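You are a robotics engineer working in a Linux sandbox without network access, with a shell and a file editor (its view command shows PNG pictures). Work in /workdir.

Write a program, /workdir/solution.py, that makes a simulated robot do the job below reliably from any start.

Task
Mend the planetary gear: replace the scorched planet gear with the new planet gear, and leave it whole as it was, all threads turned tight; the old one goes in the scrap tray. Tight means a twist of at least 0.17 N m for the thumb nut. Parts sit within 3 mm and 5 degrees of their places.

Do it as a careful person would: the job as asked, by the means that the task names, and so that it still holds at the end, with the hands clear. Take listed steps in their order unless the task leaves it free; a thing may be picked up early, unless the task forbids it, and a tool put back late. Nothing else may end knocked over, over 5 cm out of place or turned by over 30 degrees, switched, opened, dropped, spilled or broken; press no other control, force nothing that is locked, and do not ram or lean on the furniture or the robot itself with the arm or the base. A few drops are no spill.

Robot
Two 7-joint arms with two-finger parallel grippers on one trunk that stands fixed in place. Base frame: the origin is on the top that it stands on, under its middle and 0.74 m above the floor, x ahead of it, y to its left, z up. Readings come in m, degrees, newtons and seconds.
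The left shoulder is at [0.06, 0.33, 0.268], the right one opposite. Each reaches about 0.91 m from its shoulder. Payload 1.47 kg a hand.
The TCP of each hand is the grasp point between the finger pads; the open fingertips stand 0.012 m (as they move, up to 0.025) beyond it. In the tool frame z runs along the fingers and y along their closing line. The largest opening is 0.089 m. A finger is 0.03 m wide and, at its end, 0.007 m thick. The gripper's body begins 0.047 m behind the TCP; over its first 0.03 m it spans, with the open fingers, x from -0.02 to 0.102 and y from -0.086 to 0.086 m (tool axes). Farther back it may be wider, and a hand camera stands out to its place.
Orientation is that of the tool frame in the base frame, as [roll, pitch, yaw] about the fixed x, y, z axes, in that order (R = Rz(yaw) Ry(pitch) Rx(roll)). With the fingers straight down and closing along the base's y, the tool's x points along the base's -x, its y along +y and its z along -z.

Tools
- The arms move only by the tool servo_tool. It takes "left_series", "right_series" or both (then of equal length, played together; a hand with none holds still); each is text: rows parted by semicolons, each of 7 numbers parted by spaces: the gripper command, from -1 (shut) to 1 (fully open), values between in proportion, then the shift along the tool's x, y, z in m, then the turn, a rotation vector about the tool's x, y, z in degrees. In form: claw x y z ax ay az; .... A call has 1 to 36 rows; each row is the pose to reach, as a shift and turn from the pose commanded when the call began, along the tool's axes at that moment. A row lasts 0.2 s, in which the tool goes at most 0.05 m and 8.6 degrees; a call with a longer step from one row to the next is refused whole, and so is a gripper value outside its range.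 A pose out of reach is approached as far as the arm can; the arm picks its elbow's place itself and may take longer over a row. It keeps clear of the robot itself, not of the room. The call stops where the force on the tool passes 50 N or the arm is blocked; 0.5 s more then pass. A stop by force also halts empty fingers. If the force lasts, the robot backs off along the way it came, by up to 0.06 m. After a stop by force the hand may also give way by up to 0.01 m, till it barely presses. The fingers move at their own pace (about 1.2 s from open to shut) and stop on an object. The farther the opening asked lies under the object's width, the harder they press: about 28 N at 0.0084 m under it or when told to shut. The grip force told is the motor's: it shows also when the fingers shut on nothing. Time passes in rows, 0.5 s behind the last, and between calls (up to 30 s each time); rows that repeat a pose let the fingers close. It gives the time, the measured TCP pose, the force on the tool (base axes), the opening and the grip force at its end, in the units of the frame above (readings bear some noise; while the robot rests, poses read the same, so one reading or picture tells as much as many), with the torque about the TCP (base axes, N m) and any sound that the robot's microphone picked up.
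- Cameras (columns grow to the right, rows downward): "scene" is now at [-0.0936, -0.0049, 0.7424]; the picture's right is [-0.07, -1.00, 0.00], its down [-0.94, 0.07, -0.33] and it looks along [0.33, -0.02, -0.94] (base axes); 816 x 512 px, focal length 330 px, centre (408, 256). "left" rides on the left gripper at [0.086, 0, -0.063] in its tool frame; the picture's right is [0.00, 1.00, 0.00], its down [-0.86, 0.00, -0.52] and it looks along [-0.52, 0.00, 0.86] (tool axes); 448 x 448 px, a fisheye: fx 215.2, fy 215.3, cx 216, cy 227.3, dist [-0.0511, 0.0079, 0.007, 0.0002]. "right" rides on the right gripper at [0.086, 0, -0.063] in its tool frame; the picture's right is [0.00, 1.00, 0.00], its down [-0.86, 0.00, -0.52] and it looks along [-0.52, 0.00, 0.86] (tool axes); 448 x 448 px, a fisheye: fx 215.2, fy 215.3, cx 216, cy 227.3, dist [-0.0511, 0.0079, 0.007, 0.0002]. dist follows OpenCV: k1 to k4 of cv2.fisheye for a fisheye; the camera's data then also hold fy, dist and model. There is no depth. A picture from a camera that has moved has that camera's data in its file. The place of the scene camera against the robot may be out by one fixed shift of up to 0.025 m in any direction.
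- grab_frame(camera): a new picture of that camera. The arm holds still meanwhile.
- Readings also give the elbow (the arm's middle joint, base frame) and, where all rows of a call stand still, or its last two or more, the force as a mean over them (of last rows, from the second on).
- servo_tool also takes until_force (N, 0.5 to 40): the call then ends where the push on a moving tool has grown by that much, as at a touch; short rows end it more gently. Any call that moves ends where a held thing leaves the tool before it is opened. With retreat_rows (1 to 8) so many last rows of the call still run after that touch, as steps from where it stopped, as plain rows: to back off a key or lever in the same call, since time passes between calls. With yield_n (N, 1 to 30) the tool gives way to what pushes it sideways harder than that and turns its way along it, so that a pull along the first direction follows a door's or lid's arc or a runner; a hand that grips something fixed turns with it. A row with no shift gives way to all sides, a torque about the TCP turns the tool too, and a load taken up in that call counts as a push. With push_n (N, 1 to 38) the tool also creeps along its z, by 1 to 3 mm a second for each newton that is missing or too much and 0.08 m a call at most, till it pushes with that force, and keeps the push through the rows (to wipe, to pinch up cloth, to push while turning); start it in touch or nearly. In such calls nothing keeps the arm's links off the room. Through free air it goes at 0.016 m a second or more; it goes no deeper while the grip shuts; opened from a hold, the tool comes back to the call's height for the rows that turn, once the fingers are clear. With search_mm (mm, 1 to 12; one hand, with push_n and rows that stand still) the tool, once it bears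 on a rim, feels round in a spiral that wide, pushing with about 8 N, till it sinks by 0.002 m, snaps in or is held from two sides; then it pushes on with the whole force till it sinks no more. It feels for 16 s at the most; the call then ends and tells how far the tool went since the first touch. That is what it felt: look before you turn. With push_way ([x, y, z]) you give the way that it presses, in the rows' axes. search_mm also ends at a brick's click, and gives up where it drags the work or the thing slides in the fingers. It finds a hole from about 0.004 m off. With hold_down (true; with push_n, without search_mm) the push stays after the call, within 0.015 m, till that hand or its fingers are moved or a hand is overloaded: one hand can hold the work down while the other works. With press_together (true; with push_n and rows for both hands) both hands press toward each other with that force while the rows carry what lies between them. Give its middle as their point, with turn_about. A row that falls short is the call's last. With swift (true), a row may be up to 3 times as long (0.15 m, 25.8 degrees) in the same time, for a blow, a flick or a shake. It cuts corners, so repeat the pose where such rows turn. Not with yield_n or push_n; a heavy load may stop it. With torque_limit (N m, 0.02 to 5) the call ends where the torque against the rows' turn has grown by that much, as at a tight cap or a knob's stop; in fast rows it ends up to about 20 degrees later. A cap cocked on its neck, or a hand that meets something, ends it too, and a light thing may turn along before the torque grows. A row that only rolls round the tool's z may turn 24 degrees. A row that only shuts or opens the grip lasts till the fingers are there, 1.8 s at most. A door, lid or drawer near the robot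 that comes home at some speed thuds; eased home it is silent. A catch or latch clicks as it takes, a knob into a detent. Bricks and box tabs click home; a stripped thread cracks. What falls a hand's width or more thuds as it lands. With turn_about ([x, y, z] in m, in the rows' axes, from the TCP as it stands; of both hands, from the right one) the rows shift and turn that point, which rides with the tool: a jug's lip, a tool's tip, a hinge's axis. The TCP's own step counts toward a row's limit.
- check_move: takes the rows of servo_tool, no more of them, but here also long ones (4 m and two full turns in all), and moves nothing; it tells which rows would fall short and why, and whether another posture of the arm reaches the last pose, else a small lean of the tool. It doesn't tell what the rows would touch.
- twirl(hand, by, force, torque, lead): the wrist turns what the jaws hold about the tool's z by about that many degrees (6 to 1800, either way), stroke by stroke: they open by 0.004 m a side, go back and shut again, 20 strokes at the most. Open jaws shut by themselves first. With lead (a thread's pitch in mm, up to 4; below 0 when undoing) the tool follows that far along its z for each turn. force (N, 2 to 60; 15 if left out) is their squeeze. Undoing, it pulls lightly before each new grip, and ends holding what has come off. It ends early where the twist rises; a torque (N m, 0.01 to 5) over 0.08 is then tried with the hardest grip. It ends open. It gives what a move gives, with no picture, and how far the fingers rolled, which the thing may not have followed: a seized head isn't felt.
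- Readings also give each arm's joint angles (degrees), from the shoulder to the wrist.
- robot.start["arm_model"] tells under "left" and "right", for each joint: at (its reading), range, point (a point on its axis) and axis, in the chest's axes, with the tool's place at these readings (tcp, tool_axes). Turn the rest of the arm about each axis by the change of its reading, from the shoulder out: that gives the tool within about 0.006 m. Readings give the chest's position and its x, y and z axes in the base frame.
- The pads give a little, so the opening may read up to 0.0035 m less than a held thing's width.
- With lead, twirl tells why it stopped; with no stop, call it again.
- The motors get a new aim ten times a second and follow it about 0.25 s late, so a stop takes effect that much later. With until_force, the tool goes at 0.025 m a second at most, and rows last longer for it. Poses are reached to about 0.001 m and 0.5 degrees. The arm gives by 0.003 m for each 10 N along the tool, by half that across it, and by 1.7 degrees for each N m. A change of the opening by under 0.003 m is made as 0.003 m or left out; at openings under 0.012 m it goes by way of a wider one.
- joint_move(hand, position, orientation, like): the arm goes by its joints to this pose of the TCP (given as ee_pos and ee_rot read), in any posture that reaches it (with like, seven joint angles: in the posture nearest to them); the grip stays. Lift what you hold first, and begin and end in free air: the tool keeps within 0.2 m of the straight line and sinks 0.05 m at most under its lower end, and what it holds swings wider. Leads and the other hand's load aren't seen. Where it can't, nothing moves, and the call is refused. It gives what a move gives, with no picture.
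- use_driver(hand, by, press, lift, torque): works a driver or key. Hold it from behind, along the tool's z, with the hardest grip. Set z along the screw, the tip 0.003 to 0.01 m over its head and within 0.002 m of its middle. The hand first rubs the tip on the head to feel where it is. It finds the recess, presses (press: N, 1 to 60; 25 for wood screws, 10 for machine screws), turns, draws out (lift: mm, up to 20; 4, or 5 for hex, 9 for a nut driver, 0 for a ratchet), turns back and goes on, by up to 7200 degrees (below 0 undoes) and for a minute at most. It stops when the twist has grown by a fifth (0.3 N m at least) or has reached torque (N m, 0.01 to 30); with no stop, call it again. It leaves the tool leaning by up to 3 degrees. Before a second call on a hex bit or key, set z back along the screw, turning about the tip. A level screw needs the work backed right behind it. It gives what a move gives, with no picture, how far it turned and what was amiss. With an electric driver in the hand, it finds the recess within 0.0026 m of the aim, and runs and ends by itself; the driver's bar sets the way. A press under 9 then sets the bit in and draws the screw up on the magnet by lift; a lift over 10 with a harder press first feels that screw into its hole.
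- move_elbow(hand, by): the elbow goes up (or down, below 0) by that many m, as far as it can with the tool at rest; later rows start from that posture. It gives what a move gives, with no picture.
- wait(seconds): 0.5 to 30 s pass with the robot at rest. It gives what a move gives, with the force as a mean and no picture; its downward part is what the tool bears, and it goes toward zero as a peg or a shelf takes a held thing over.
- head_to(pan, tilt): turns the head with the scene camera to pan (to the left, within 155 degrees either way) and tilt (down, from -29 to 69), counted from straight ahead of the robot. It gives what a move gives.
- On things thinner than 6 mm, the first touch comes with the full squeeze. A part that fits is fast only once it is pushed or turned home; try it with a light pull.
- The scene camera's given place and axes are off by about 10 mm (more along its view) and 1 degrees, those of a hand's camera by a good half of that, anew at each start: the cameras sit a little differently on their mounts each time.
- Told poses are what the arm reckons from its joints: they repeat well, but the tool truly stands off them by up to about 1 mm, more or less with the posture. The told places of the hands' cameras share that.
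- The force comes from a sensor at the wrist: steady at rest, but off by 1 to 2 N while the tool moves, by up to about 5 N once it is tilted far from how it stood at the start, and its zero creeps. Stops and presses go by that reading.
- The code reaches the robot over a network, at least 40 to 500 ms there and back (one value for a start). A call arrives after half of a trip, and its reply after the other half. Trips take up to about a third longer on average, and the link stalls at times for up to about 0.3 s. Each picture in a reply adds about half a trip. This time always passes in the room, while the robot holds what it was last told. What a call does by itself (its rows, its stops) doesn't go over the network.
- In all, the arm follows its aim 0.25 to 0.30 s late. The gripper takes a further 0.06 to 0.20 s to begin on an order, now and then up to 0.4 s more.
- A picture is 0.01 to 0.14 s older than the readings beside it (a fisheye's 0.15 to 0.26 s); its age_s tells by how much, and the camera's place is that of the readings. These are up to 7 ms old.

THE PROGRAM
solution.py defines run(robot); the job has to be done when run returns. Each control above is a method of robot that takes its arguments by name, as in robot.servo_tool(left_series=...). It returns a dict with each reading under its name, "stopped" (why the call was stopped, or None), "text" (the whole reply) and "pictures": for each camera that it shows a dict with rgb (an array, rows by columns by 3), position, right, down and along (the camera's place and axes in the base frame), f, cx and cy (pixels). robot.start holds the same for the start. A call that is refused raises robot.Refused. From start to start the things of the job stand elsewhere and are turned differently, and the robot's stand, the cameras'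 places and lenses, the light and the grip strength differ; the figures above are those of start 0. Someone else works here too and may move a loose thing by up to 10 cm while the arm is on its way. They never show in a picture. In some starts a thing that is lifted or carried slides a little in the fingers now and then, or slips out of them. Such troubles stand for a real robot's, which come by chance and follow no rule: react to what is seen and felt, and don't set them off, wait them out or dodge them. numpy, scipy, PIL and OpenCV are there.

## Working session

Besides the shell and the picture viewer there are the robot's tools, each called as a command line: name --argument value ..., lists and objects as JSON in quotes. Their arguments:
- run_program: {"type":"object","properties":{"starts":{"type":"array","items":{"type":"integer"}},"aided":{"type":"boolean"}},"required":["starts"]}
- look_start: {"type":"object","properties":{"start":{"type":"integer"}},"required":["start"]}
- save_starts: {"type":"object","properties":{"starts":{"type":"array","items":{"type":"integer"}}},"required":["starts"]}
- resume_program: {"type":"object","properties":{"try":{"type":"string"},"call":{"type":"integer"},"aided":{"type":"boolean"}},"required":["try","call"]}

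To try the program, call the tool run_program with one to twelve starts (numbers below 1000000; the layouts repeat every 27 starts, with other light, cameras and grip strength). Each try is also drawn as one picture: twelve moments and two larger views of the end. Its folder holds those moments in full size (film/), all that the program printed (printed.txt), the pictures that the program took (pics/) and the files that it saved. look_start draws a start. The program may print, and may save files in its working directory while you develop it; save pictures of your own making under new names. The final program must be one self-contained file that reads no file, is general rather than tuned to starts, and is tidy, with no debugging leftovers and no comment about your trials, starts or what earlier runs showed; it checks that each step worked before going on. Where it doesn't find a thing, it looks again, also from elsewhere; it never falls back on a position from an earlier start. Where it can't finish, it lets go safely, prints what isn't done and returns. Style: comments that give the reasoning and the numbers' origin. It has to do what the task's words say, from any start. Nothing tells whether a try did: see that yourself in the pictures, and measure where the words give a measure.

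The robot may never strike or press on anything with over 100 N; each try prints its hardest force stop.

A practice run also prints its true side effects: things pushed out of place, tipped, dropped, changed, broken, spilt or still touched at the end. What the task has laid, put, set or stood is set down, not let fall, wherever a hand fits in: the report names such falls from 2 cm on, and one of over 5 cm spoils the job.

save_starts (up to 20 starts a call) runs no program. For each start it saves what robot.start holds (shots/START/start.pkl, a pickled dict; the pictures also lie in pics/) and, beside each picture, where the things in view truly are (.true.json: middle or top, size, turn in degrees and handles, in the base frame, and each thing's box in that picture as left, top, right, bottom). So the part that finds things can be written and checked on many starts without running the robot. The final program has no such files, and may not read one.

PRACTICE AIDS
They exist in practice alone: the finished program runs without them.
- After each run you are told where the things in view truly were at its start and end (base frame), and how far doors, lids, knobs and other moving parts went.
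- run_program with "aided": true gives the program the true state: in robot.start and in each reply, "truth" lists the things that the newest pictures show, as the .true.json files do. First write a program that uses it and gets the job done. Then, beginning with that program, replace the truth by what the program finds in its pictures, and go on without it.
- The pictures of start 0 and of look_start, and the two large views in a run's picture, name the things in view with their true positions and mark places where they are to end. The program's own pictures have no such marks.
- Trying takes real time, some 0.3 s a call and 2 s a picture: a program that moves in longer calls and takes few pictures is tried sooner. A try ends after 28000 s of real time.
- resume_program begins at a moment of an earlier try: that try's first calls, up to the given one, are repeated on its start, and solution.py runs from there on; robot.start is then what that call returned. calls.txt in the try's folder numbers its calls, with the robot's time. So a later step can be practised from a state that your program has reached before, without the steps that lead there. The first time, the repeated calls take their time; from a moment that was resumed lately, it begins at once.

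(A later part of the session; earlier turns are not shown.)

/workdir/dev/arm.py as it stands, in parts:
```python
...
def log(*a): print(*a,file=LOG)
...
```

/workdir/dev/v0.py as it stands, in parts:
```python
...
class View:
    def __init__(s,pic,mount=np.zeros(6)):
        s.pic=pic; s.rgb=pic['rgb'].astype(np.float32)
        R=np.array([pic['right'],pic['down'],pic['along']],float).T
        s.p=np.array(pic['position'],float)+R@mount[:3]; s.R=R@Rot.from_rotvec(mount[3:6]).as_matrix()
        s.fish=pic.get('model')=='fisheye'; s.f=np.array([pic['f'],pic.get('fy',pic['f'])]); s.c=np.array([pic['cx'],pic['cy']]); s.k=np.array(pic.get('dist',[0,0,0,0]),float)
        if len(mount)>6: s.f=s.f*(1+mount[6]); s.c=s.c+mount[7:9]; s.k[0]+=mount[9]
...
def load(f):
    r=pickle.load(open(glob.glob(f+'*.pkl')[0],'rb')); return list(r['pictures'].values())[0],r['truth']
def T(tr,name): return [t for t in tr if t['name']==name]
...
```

View /tmp/m.png

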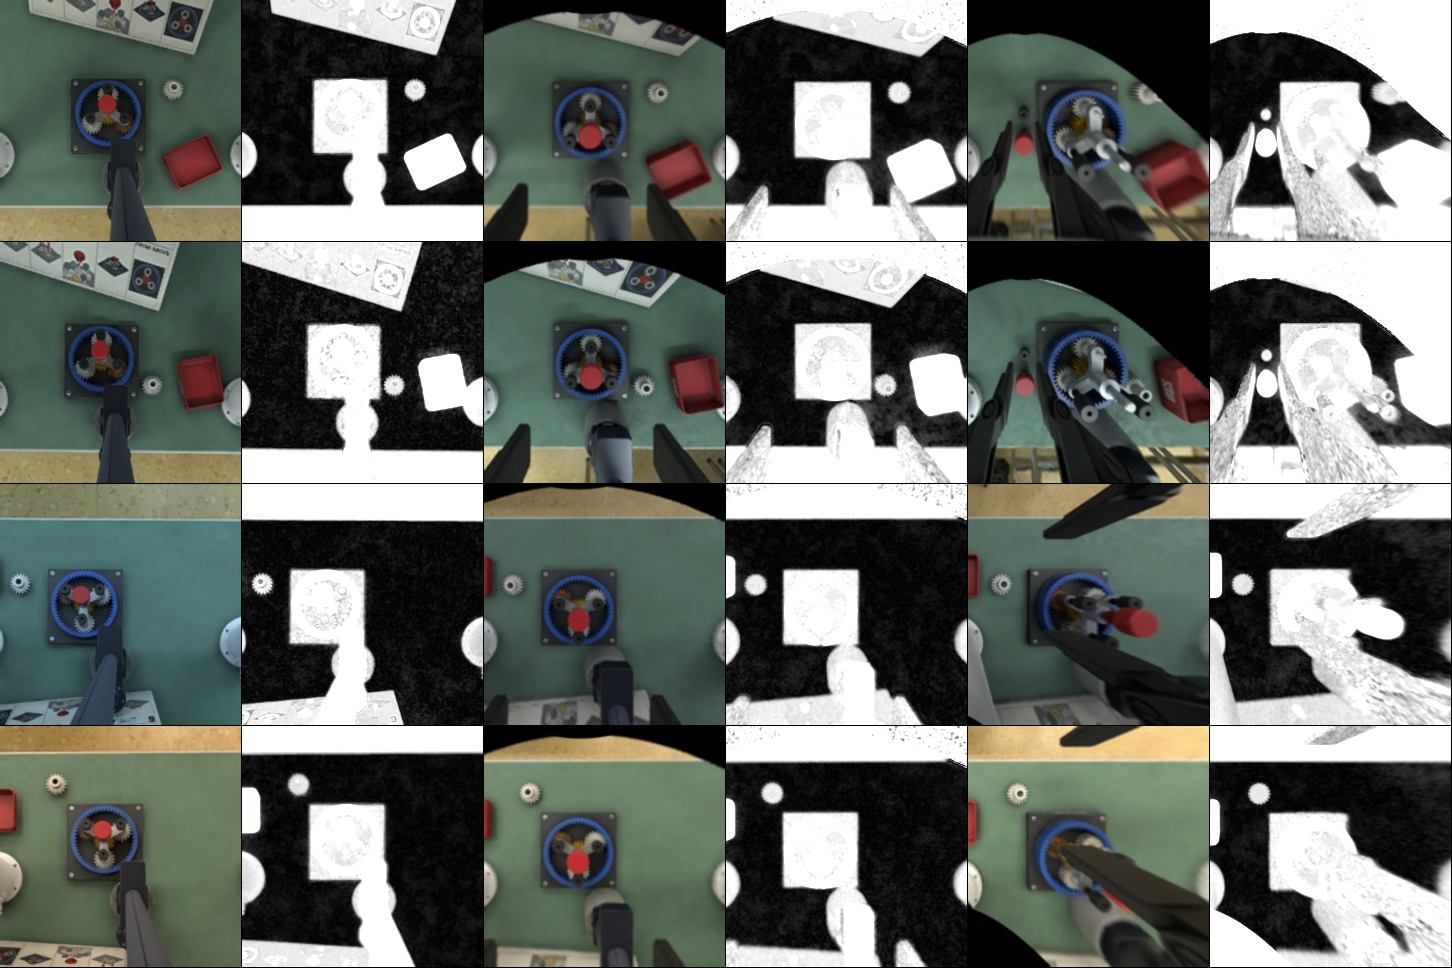

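```bash
cd /workdir; mkdir -p src; cat > src/a_head.py <<'E'
"""Replace the scorched planet of a planetary gear.

The hand wheel, the three thumb nuts and the carrier come off and are stood on the mat, the
scorched planet goes into the scrap tray, and the new planet and the rest go on in reverse order.
The fits leave about 0.5 mm of play while the hand camera sits up to 10 mm off its told place, so
the camera is first calibrated on the ring gear. Every loose part is looked for afresh before it
is gripped, and every fit is checked by the height at which the part comes to rest.

Lengths are in m and angles in degrees, in the base frame. The top of the bench is z = 0.
"""
import math
from dataclasses import dataclass

import cv2
import numpy as np
from scipy import ndimage
from scipy.optimize import least_squares
from scipy.spatial.transform import Rotation


@dataclass(frozen=True)
class Kind:
    """The measures of one kind of part; heights count from its foot."""
    name: str
    colour: str     # the mask of View.masks that shows it
    height: float   # of its top face
    waist: float    # height of its widest outline
    radius: float   # of that outline
    bore: float     # radius of the hole in its top face, 0 where there is none
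    width: float    # across the place where the fingers take it
    hang: float     # TCP height for the grip: the fingertips end 0.025 below, clear of what is wider
    opening: float  # of the fingers on their way down round it
    seat: float     # height of its foot in the assembled gear


WHEEL = Kind('hand wheel', 'red', 0.027, 0.022, 0.0195, 0, 0.039, 0.035, 0.055, 0.064)
NUT = Kind('thumb nut', 'dark', 0.022, 0.016, 0.0115, 0.0029, 0.0227, 0.0325, 0.032, 0.045)
CARRIER = Kind('carrier', 'grey', 0.020, 0.005, 0.055, 0.0062, 0.030, 0.033, 0.040, 0.039)
NEW = Kind('new planet', 'light', 0.024, 0.011, 0.023, 0.0069, 0.0238, 0.0422, 0.034, 0.014)
OLD = Kind('scorched planet', 'brown', 0.024, 0.011, 0.023, 0.0069, 0.0238, 0.0422, 0.034, 0.014)

# The gear has module 2.5 mm, with 18 teeth on sun and planets and so 54 on the ring.
TEETH, RING_TEETH = 18, 54
STUD_RADIUS = 0.045        # the pitch radii of sun and planet together
RING_PITCH_RADIUS = 0.0675
RING_RADIUS = 0.0792       # the outer edge of its blue top face, as pictures show it
RING_TOP = 0.030
TOOTH_TOP = 0.012          # above a planet's foot
STUD_TOP = 0.0535
SHAFT_TOP = 0.076
LEAD = 0.001               # M6, right-handed
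TRAY_HALF = np.array([0.060, 0.0475])
TRAY_RIM, TRAY_FLOOR = 0.024, 0.004

TRAVEL = 0.125             # TCP height at which the longest load clears the shaft by 7 mm
SHUT = 0.0
WIDE = 0.089
UP = np.array([0, 0, 1., 0, 0, 0])
TURN = np.array([0, 0, 0, 1., 0, 0])


class Trouble(Exception):
    """A step did not work out."""


class OutOfReach(Trouble):
    """The arm at work can't get there; the other one may."""


class Slipped(Trouble):
    """The part has left the fingers."""


def wrap(angle, period=360):
    return (angle + period / 2) % period - period / 2


def unit(angle):
    angle = np.radians(angle)
    return np.stack([np.cos(angle), np.sin(angle)], -1)


def azimuth(vector):
    return math.degrees(math.atan2(vector[1], vector[0]))


def turned(xy, angle):
    c, s = unit(angle)
    return xy @ np.array([[c, s], [-s, c]])


def length(vector):
    return np.linalg.norm(vector, axis=-1)


def grid(centre, half, step):
    """The points of a square patch, as an array of rows by columns by 2."""
    ticks = np.arange(-round(half / step), round(half / step) + 1) * step
    return np.stack(np.meshgrid(centre[0] + ticks, centre[1] + ticks, indexing='ij'), -1)


def pose(xy, z, yaw, pitch=0, lean=0):
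    """A tool pose. With no pitch and lean the fingers point down; yaw is the camera's side."""
    return np.array([xy[0], xy[1], z, yaw, pitch, lean], float)


FINGERS_DOWN = np.diag([1., -1, -1])


def tool_axes(at):
    return FINGERS_DOWN @ Rotation.from_euler('ZYX', at[3:] * [-1, 1, 1], degrees=True).as_matrix()


E
cat > src/b_vision.py <<'E'
# ---------------------------------------------------------------------------------- seeing

class View:
    """A picture that can be sampled at points of the room.

    mount corrects the told camera: a shift and a rotation vector, both in its own axes.
    mat is the mat's hue in this camera. Colours count from it, which cancels the colour cast.
    """

    def __init__(self, picture, mount=np.zeros(6), mat=None):
        self.picture, self.mat = picture, mat
        self.rgb = picture['rgb'].astype(np.float32)
        self.told_place = np.array(picture['position'], float)
        self.told_axes = np.array([picture[k] for k in ('right', 'down', 'along')], float).T
        self.place, self.axes = self.mounted(mount)
        # A fisheye's corners are black.
        self.clear = ndimage.minimum_filter(cv2.blur(self.rgb.max(-1), (5, 5)), 5) > 7

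    def mounted(self, mount):
        return (self.told_place + self.told_axes @ mount[:3],
                self.told_axes @ Rotation.from_rotvec(mount[3:6]).as_matrix())

    def rays(self, xy, z):
        """Directions to the points, in the camera's axes."""
        z = np.broadcast_to(z, xy.shape[:-1])[..., None]
        return (np.concatenate([xy, z], -1) - self.place) @ self.axes

    def pixels(self, xy, z):
        ray, picture = self.rays(xy, z), self.picture
        if picture.get('model') == 'fisheye':
            off = length(ray[..., :2]) + 1e-12
            angle = np.arctan2(off, ray[..., 2])
            scale = angle * np.polyval([*picture['dist'][::-1], 1], angle ** 2) / off
        else:
            scale = 1 / np.maximum(ray[..., 2], 1e-3)
        focal = [picture['f'], picture.get('fy', picture['f'])]
        return (ray[..., :2] * scale[..., None] * focal + [picture['cx'], picture['cy']]).astype(np.float32)

    def hide(self, points):
        """Count what lies behind the hull of these points as unseen."""
        hull = cv2.convexHull(self.pixels(points[:, :2], points[:, 2])).round().astype(np.int32)
        self.clear &= cv2.fillConvexPoly(np.ones(self.clear.shape, np.uint8), hull, 0) > 0

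    def sample(self, xy, z):
        return cv2.remap(self.rgb, self.pixels(xy, z), None, cv2.INTER_CUBIC).clip(0)

    def sees(self, xy, z):
        return cv2.remap(self.clear.astype(np.uint8), self.pixels(xy, z), None, cv2.INTER_NEAREST) > 0

    def learn_mat(self, centre):
        """Take the commonest hue round the gear's base plate (0.09 to its sides) for the mat's."""
        xy = grid(centre, 0.19, 0.003)
        hues = hue(self.sample(xy, 0))[self.sees(xy, 0) & (length(xy - centre) > 0.12)]
        trials = hues[::len(hues) // 200 + 1]
        near = length(trials[:, None] - hues) < 0.05
        self.mat = hues[near[near.sum(1).argmax()]].mean(0)

    def masks(self, xy, z):
        """What the points of a patch look like.

        Counted from the green mat, whose own hue scatters by 0.04, anything grey lies at about
        (0.24, 0.15), the brown planet at (0.7, -0.25), and red at 0.7 or more with blue above 0.
        """
        rgb, seen = cv2.GaussianBlur(self.sample(xy, z), (0, 0), 0.7), self.sees(xy, z)
        tint = hue(rgb) - self.mat
        red, blue = tint[..., 0], tint[..., 1]
        mat = seen & (length(tint) < 0.12)
        light = rgb[..., 1] / (np.median(rgb[..., 1][mat]) if mat.any() else self.rgb.mean())
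        grey = ~mat & (length(tint - [0.24, 0.15]) < 0.22)
        return {'seen': seen, 'mat': mat, 'grey': grey,
                'dark': grey & (light < 1.05), 'light': grey & (light > 1.05),
                'red': (red > 0.55) & (blue > 0),
                'brown': (red > 0.45) & (red < 1.1) & (blue < 0) & (blue > -0.7)}


def hue(rgb):
    """Red and blue against green, as logarithms; the 8 grey levels tame the grain of dark places."""
    level = np.log(rgb + 8)
    return level[..., [0, 2]] - level[..., [1]]


def blueness(rgb):
    return rgb[..., 2] - rgb[..., 0]


def redness(rgb):
    return rgb[..., 0] - rgb[..., 1]


def darkness(rgb):
    return -rgb.mean(-1)


def stencil(outline, band):
    """A kernel that gives the mean inside an outline less the mean in a band round it.

    outline holds each point's distance from it, below 0 inside.
    """
    inside, round_it = outline < 0, (outline > band[0]) & (outline < band[1])
    return (inside / inside.sum() - round_it / round_it.sum()).astype(np.float32)


def correlate(image, kernel):
    return cv2.filter2D(image.astype(np.float32), -1, kernel, borderType=cv2.BORDER_CONSTANT)


def edge_points(view, centre, z, radius, slack, signal, angles):
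    """Where signal falls most steeply outward, along spokes; and how steeply."""
    step, margin = 0.0002, 10
    reach = round(slack / step) + margin
    radii = radius + np.arange(-reach, reach + 1) * step
    spokes = unit(angles)
    profile = signal(view.sample(centre + spokes[:, None] * radii[:, None], z))
    fall = -ndimage.gaussian_filter1d(profile, 2.5, axis=1, order=1)
    rows, peak = np.arange(len(spokes)), fall[:, margin:-margin].argmax(1) + margin
    before, top, after = (fall[rows, peak + k] for k in (-1, 0, 1))
    between = np.clip(0.5 * (after - before) / (2 * top - before - after + 1e-9), -1, 1)
    return centre + spokes * (radii[peak] + step * between)[:, None], top


def fit_circle(view, centre, z, radius, signal, angles=np.arange(0, 360, 6)):
    """Centre, radius and scatter of a round edge that lies within 2 mm of the guess."""
    design = np.c_[unit(angles), np.ones(len(angles))]
    for slack in (0.002, 0.0014, 0.001):
        points, steep = edge_points(view, centre, z, radius, slack, signal, angles)
        radii, miss = length(points - centre), np.zeros(len(angles))
        for _ in range(5):
            weight = np.clip(steep / (np.median(steep) + 1e-9), 0.01, 1) / np.hypot(1, miss / 0.0003)
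            fit = np.linalg.lstsq(design * weight[:, None], radii * weight, rcond=None)[0]
            miss = radii - design @ fit
        centre, radius = centre + fit[:2], max(fit[2], 0.002)
    return centre, radius, np.median(abs(miss))


def phase(values, angles, order):
    """Azimuth of one of `order` evenly spaced peaks, and their strength against the values' spread."""
    wave = np.mean((values - values.mean()) * np.exp(1j * order * np.radians(angles)))
    return np.degrees(np.angle(wave)) / order, abs(wave) / (values.std() + 1e-9)


def round_trip(view, centre, z, radii):
    """Azimuths, and the colour there averaged over the radii."""
    angles = np.arange(0, 360, 0.5)
    return angles, view.sample(centre + unit(angles)[:, None] * np.linspace(*radii, 6)[:, None], z).mean(1)


def find_ring(view, near, within):
    """Centre and apparent radius of the blue ring gear, or None."""
    step = 0.001 if within < 0.1 else 0.002
    xy = grid(near, within + 0.1, step)
    rgb = view.sample(xy, RING_TOP)
    blue = blueness(rgb) / (rgb.mean(-1) + 20)
    radii, best = length(grid((0, 0), 0.095, step)), (0.25, None)
    # An uncalibrated camera's height is out by up to 7 %, and the ring's size with it.
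    for radius in RING_RADIUS + np.arange(-0.006, 0.007, 0.003):
        score = correlate(blue, stencil(np.where(radii < radius - 0.007, 1, radii - radius), (0.002, 0.008)))
        score[length(xy - near) > within] = 0
        if score.max() > best[0]:
            best = score.max(), (xy.reshape(-1, 2)[score.argmax()], radius)
    return best[1]


def calibrate(pictures, near):
    """The hand camera's mount and the ring's centre, from pictures of the ring at varied poses."""
    fit = np.array([0, 0, 0, 0, 0, 0, *near, RING_RADIUS])
    angles = np.arange(0, 360, 2)
    for first in (True, False, False):
        sightings = []
        for picture in pictures:
            view = View(picture, fit[:6])
            ring = find_ring(view, near, 0.03) if first else (fit[6:8], fit[8])
            if ring is None:
                continue
            points, steep = edge_points(view, ring[0], RING_TOP, ring[1], 0.003 if first else 0.0015,
                                        blueness, angles)
            # Where the ring's outer wall faces the camera, it would be taken for the top's edge.
            sheer = ((view.place[:2] - points) * unit(angles)).sum(1) < 0
            sightings.append((view, view.rays(points[sheer & (steep > 0.5 * np.percentile(steep, 70))], RING_TOP)))
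        if len(sightings) < 5:
            raise Trouble('the hand camera does not see the ring gear')

        def misses(guess):
            parts = []
            for view, rays in sightings:
                place, axes = view.mounted(guess)
                rays = rays @ axes.T
                points = place[:2] + rays[:, :2] * (RING_TOP - place[2]) / rays[:, 2:]
                parts.append((length(points - guess[6:8]) - guess[8]) / 0.0003)
            # The told spread of the mount keeps the fit from wandering where pictures say little.
            return np.concatenate(parts + [guess[:3] / 0.003, guess[3:6] / 0.005,
                                           (guess[8:] - RING_RADIUS) / 0.00005])

        fit = least_squares(misses, fit, loss='soft_l1', x_scale='jac').x
    if np.median(abs(misses(fit))) > 1.5:
        raise Trouble('the pictures of the ring gear do not agree')
    return fit[:6], fit[6:8]


def find_top(view, kind, near, foot, within=0.004):
    """The middle of a part's top face, to about 0.2 mm, or None if no such face is there."""
    z = foot + kind.height
    if kind.bore:
        step = 0.0004
        xy = grid(near, within + kind.bore + 0.004, step)
        kernel = stencil(length(grid((0, 0), kind.bore + 0.003, step)) - kind.bore, (0.0005, 0.003))
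        score = correlate(-np.log(view.sample(xy, z).mean(-1) + 8), kernel)
        score[length(xy - near) > within] = 0
        if score.max() < 0.12:
            return None
        centre, radius, scatter = fit_circle(view, xy.reshape(-1, 2)[score.argmax()], z, kind.bore, darkness)
        fits = abs(radius - kind.bore) < 0.0007 and scatter < 0.0003
    else:
        # Only the rim's far half stands against the background; the near half borders its wall.
        angles = azimuth(near - view.place[:2]) + np.arange(-100, 101, 4)
        spokes, top = unit(angles), kind.radius - 0.001
        trials = grid(near, within, 0.001).reshape(-1, 1, 2)
        inner, outer = (redness(view.sample(trials + spokes * (top + k), z)).mean(1) for k in (-0.001, 0.001))
        if (inner - outer).max() < 20:
            return None
        centre, radius, scatter = fit_circle(view, trials[(inner - outer).argmax(), 0], z, top, redness, angles)
        fits = abs(radius - top) < 0.0015 and scatter < 0.0004
    return centre if fits else None


def find_turn(view, kind, centre, foot):
    """Azimuth of a planet's tooth or of a carrier's arm; 0 for a round part; None if they lack."""
    if kind in (NEW, OLD):
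        angles, rgb = round_trip(view, centre, foot + TOOTH_TOP, (0.0215, 0.024))
        turn, strength = phase(rgb[:, 0], angles, TEETH)
    elif kind is CARRIER:
        angles, rgb = round_trip(view, centre, foot + kind.waist, (0.028, 0.038))
        turn, strength = phase(np.clip(length(hue(rgb) - view.mat), 0.06, 0.18), angles, 3)
    else:
        return 0.0
    return turn if strength > 0.25 else None


def outline(kind, xy, turn):
    """Distance from a part's widest outline, below 0 inside."""
    if kind is not CARRIER:
        return length(xy) - kind.radius
    arms = [turned(xy, -turn - 120 * k) for k in range(3)]
    return np.min([np.hypot(a[..., 0] - a[..., 0].clip(0, STUD_RADIUS), a[..., 1]) for a in arms], 0) - 0.010


def find_shapes(view, kind, near, within, foot=0.0):
    """Places that show a part's colour in its outline, the likeliest first."""
    step = 0.002
    xy = grid(near, within + kind.radius + 0.03, step)
    masks = view.masks(xy, foot + kind.waist)
    patch = grid((0, 0), kind.radius + 0.02, step)
    # The band begins 5 mm out, as the part's wall and hub reach beyond the outline when seen aslant.
    score = np.max([correlate(masks[kind.colour] & masks['seen'], stencil(outline(kind, patch, turn), (0.005, 0.016)))
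                    for turn in (range(0, 120, 8) if kind is CARRIER else [0])], 0)
    score = cv2.GaussianBlur(score, (0, 0), 1)
    peaks = (score == ndimage.maximum_filter(score, 11)) & (score > 0.45) & (length(xy - near) < within)
    return list(xy[peaks][np.argsort(-score[peaks])])


def find_loose(view, kind, near, within, foot=0.0):
    """Middle and turn of each part of a kind that stands upright in view, the nearest first."""
    found = []
    for place in find_shapes(view, kind, near, within, foot):
        centre = find_top(view, kind, place, foot, 0.006)
        turn = None if centre is None else find_turn(view, kind, centre, foot)
        if turn is not None:
            found.append((centre, turn))
    return sorted(found, key=lambda part: length(part[0] - near))


def find_tray(view, near, within):
    """Middle and turn of the red tray, or None. What the hand hides counts neither way."""
    step = 0.003
    xy = grid(near, within + 0.1, step)
    masks = view.masks(xy, TRAY_RIM)
    red = (masks['red'] - 0.5) * masks['seen']
    patch, best = grid((0, 0), 0.095, step), (0.5, None)
    for turn in range(0, 180, 4):
        score = correlate(red, stencil((abs(turned(patch, -turn)) - TRAY_HALF).max(-1), (0.002, 0.016)))
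        score[length(xy - near) > within] = 0
        if score.max() > best[0]:
            best = score.max(), (xy.reshape(-1, 2)[score.argmax()], turn)
    return best[1]


def find_studs(views, centre):
    """Azimuths of the three studs, from the nuts on them; that of the scorched planet comes first."""
    angles = np.arange(0, 360, 1.0)
    # A nut's bore is a dark spot that stays on the studs' circle, at the nut's height, in every view.
    spot = 0
    for view in views:
        for radius, sign in ((0.0015, -1), (0.0055, 1)):
            points = centre + STUD_RADIUS * unit(angles)[:, None] + radius * unit(np.arange(0, 360, 30))
            spot = spot + sign * np.log(view.sample(points, NUT.seat + NUT.height).mean(-1) + 8).mean(1)
    studs = spot.reshape(3, -1).sum(0).argmax() + np.array([0., 120, 240])
    offsets = [wrap(azimuth(top - centre) - stud) for view in views for stud in studs
               if (top := find_top(view, NUT, centre + STUD_RADIUS * unit(stud), NUT.seat, 0.002)) is not None]
    if len(offsets) < len(views):
        raise Trouble('the thumb nuts are not to be seen')
    studs += np.median(offsets)
    brown = []
    for stud in studs:
        xy = grid(centre + STUD_RADIUS * unit(stud), 0.02, 0.001)
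        brown.append(np.mean([view.masks(xy, OLD.seat + TOOTH_TOP)['brown'].mean() for view in views]))
    if max(brown) < 0.08 or max(brown) < 2 * np.median(brown):
        raise Trouble('no planet looks scorched')
    return wrap(np.roll(studs, -np.argmax(brown)))


def meshing_turn(view, centre, stud):
    """Azimuth that a tooth of the planet on this stud must have to stand in a gap of the ring."""
    angles, rgb = round_trip(view, centre, RING_TOP, (RING_PITCH_RADIUS - 0.0015, RING_PITCH_RADIUS + 0.0015))
    gap = phase(-blueness(rgb), angles, RING_TEETH)[0]
    return stud + (gap - stud) * RING_TEETH / TEETH


E
cat src/a_head.py src/b_vision.py > /tmp/vis.py
cat > /tmp/t.py <<'E'
import sys,pickle,glob,time; sys.path[:0]=['/tmp','dev']
from vis import *
from v0 import load,T
np.set_printoptions(linewidth=200,suppress=True,precision=2)
M=pickle.load(open('dev/mounts.pkl','rb'))
for s in (1,3,14,17):
    pics=[load(f'runs/015_start{s}/%03d'%n) for n in range(3,36,2)]
    tr=pics[0][1]; ct=np.array(T(tr,'ring gear')[0]['centre'][:2])
    def inhand(m):
        v=View(pics[1][0],M[s][:6]); tp=ct; ray=v.rays(tp,0.125); p,a=v.mounted(m); r=a@ray
        return (p[:2]+r[:2]*(0.125-p[2])/r[2]-tp)*1e3
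    for sub in (range(17),(0,2,3,5,7,9,10,12,16),(0,2,3,5,8,11,15),(0,4,6,8,11,15,2,3)):
        t=time.time(); m,c=calibrate([pics[i][0] for i in sub],ct+0.004)
        print(s,m[:3]*1e3,np.degrees(m[3:]),(c-ct)*1e3,'inhand',inhand(m),'%.1fs'%(time.time()-t))
    vs=[View(pics[i][0],m) for i in sub]; vs[0].learn_mat(c)
    for v in vs: v.mat=vs[0].mat
    st=find_studs(vs,c); print('studs',st,'mesh',np.array([meshing_turn(v,c,st[0])%20 for v in vs]))
    p,tr=load(f'runs/015_start{s}/001'); v=View(p); r=find_ring(v,np.array([0.25,0]),0.4); v.learn_mat(r[0])
    print('scene',r,find_shapes(v,NEW,r[0],0.4),find_tray(v,r[0],0.4),[t['centre'] for t in T(tr,'planet gear') if t['centre'][2]<0.02],[(t['centre'],t['yaw']) for t in T(tr,'scrap tray')])
    print(find_loose(vs[0],NEW,c,0.3),find_tray(vs[0],c,0.3))
E
python /tmp/t.py
```

```text
1 [  0.18  -3.65 -10.53] [-0.28  0.5  -0.07] [ 0.44 -1.04] inhand [0.02 0.03] 2.3s
1 [  0.05  -3.65 -10.48] [-0.29  0.52 -0.05] [ 0.44 -1.01] inhand [0.02 0.11] 1.3s
1 [  0.4   -3.72 -10.35] [-0.29  0.45 -0.09] [ 0.56 -1.  ] inhand [ 0.19 -0.11] 1.0s
1 [  0.62  -3.71 -10.27] [-0.28  0.39  0.  ] [ 0.55 -1.01] inhand [ 0.22 -0.15] 1.2s
studs [ 59.77 179.77 -60.23] mesh [ 9.94 10.07  9.99 10.08 10.03  9.94 10.02 10.03]
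scene (array([0.14, 0.09]), np.float64(0.0792)) [array([0.2 , 0.25]), array([-0.24,  0.2 ]), array([-0.17, -0.  ]), array([-0.23, -0.02])] (array([0.22, 0.36]), 88) [[0.2, 0.224, 0.012]] []
[(array([0.2 , 0.22]), np.float64(-3.9187754991347097))] (array([0.22, 0.33]), 88)
3 [-0.44  1.35  5.35] [0.09 0.53 0.11] [0.26 1.6 ] inhand [ 0.01 -0.01] 2.1s
3 [-0.71  1.21  5.57] [0.06 0.62 0.05] [0.28 1.57] inhand [0.25 0.07] 1.0s
3 [-0.29  0.89  5.13] [-0.04  0.51  0.13] [0.21 1.53] inhand [ 0.2  -0.11] 0.8s
3 [-0.13  0.87  4.93] [-0.07  0.46  0.17] [0.19 1.55] inhand [ 0.06 -0.15] 1.0s
studs [  60.35 -179.65  -59.65] mesh [10.    9.68  9.89  9.88 10.03  9.65 10.02  9.95]
scene (array([ 0.13, -0.03]), np.float64(0.0792)) [array([0.04, 0.13]), array([-0.16, -0.07]), array([-0.22, -0.08]), array([-0.19,  0.19]), array([-0.18,  0.06]), array([-0.11,  0.07])] (array([0.21, 0.24]), 88) [[0.05, 0.123, 0.012]] []
[] (array([0.22, 0.23]), 92)
14 [ 2.75 -0.87  2.42] [-0.35  1.11  0.52] [-1.31  0.08] inhand [ 0.01 -0.  ] 2.3s
14 [ 2.6  -0.85  2.37] [-0.35  1.15  0.48] [-1.31  0.06] inhand [-0.05  0.04] 1.2s
14 [ 2.39 -1.17  2.48] [-0.41  1.18  0.4 ] [-1.39  0.23] inhand [0.28 0.14] 0.9s
14 [ 2.9  -1.37  2.28] [-0.48  1.02  0.63] [-1.37  0.23] inhand [0.28 0.07] 1.0s
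studs [ 59.82 179.82 -60.18] mesh [10.08 10.04 10.29 10.32 10.39 10.13 10.14 10.19]
scene (array([0.16, 0.04]), np.float64(0.08220000000000001)) [array([0.3 , 0.16]), array([-0.1 ,  0.23])] (array([0.23, 0.32]), 88) [[0.283, 0.182, 0.012]] []
[(array([0.28, 0.18]), np.float64(8.281163461585315))] (array([0.22, 0.33]), 88)
17 [ -1.01   2.39 -11.06] [-0.02  0.11  0.62] [-0.33  0.7 ] inhand [-0.04  0.01] 2.1s
17 [ -1.34   2.55 -10.89] [0.02 0.19 0.63] [-0.26  0.7 ] inhand [-0.07  0.18] 1.1s
17 [ -1.     1.89 -11.26] [-0.15  0.07  0.71] [-0.33  0.85] inhand [0.2  0.14] 0.9s
17 [ -0.74   1.88 -11.22] [-0.16  0.01  0.74] [-0.39  0.8 ] inhand [0.18 0.01] 1.0s
studs [-120.12   -0.12  119.88] mesh [10.03  9.97  9.88  9.8   9.78  9.85  9.93  9.93]
scene (array([0.15, 0.04]), np.float64(0.0792)) [array([ 0.15, -0.11]), array([0.31, 0.32]), array([ 0.42, -0.04]), array([0.35, 0.19]), array([0.33, 0.24])] (array([ 0.04, -0.14]), 96) [[0.149, -0.116, 0.012]] []
[(array([ 0.15, -0.11]), np.float64(0.4263410186478213))] (array([ 0.05, -0.14]), 96)
```

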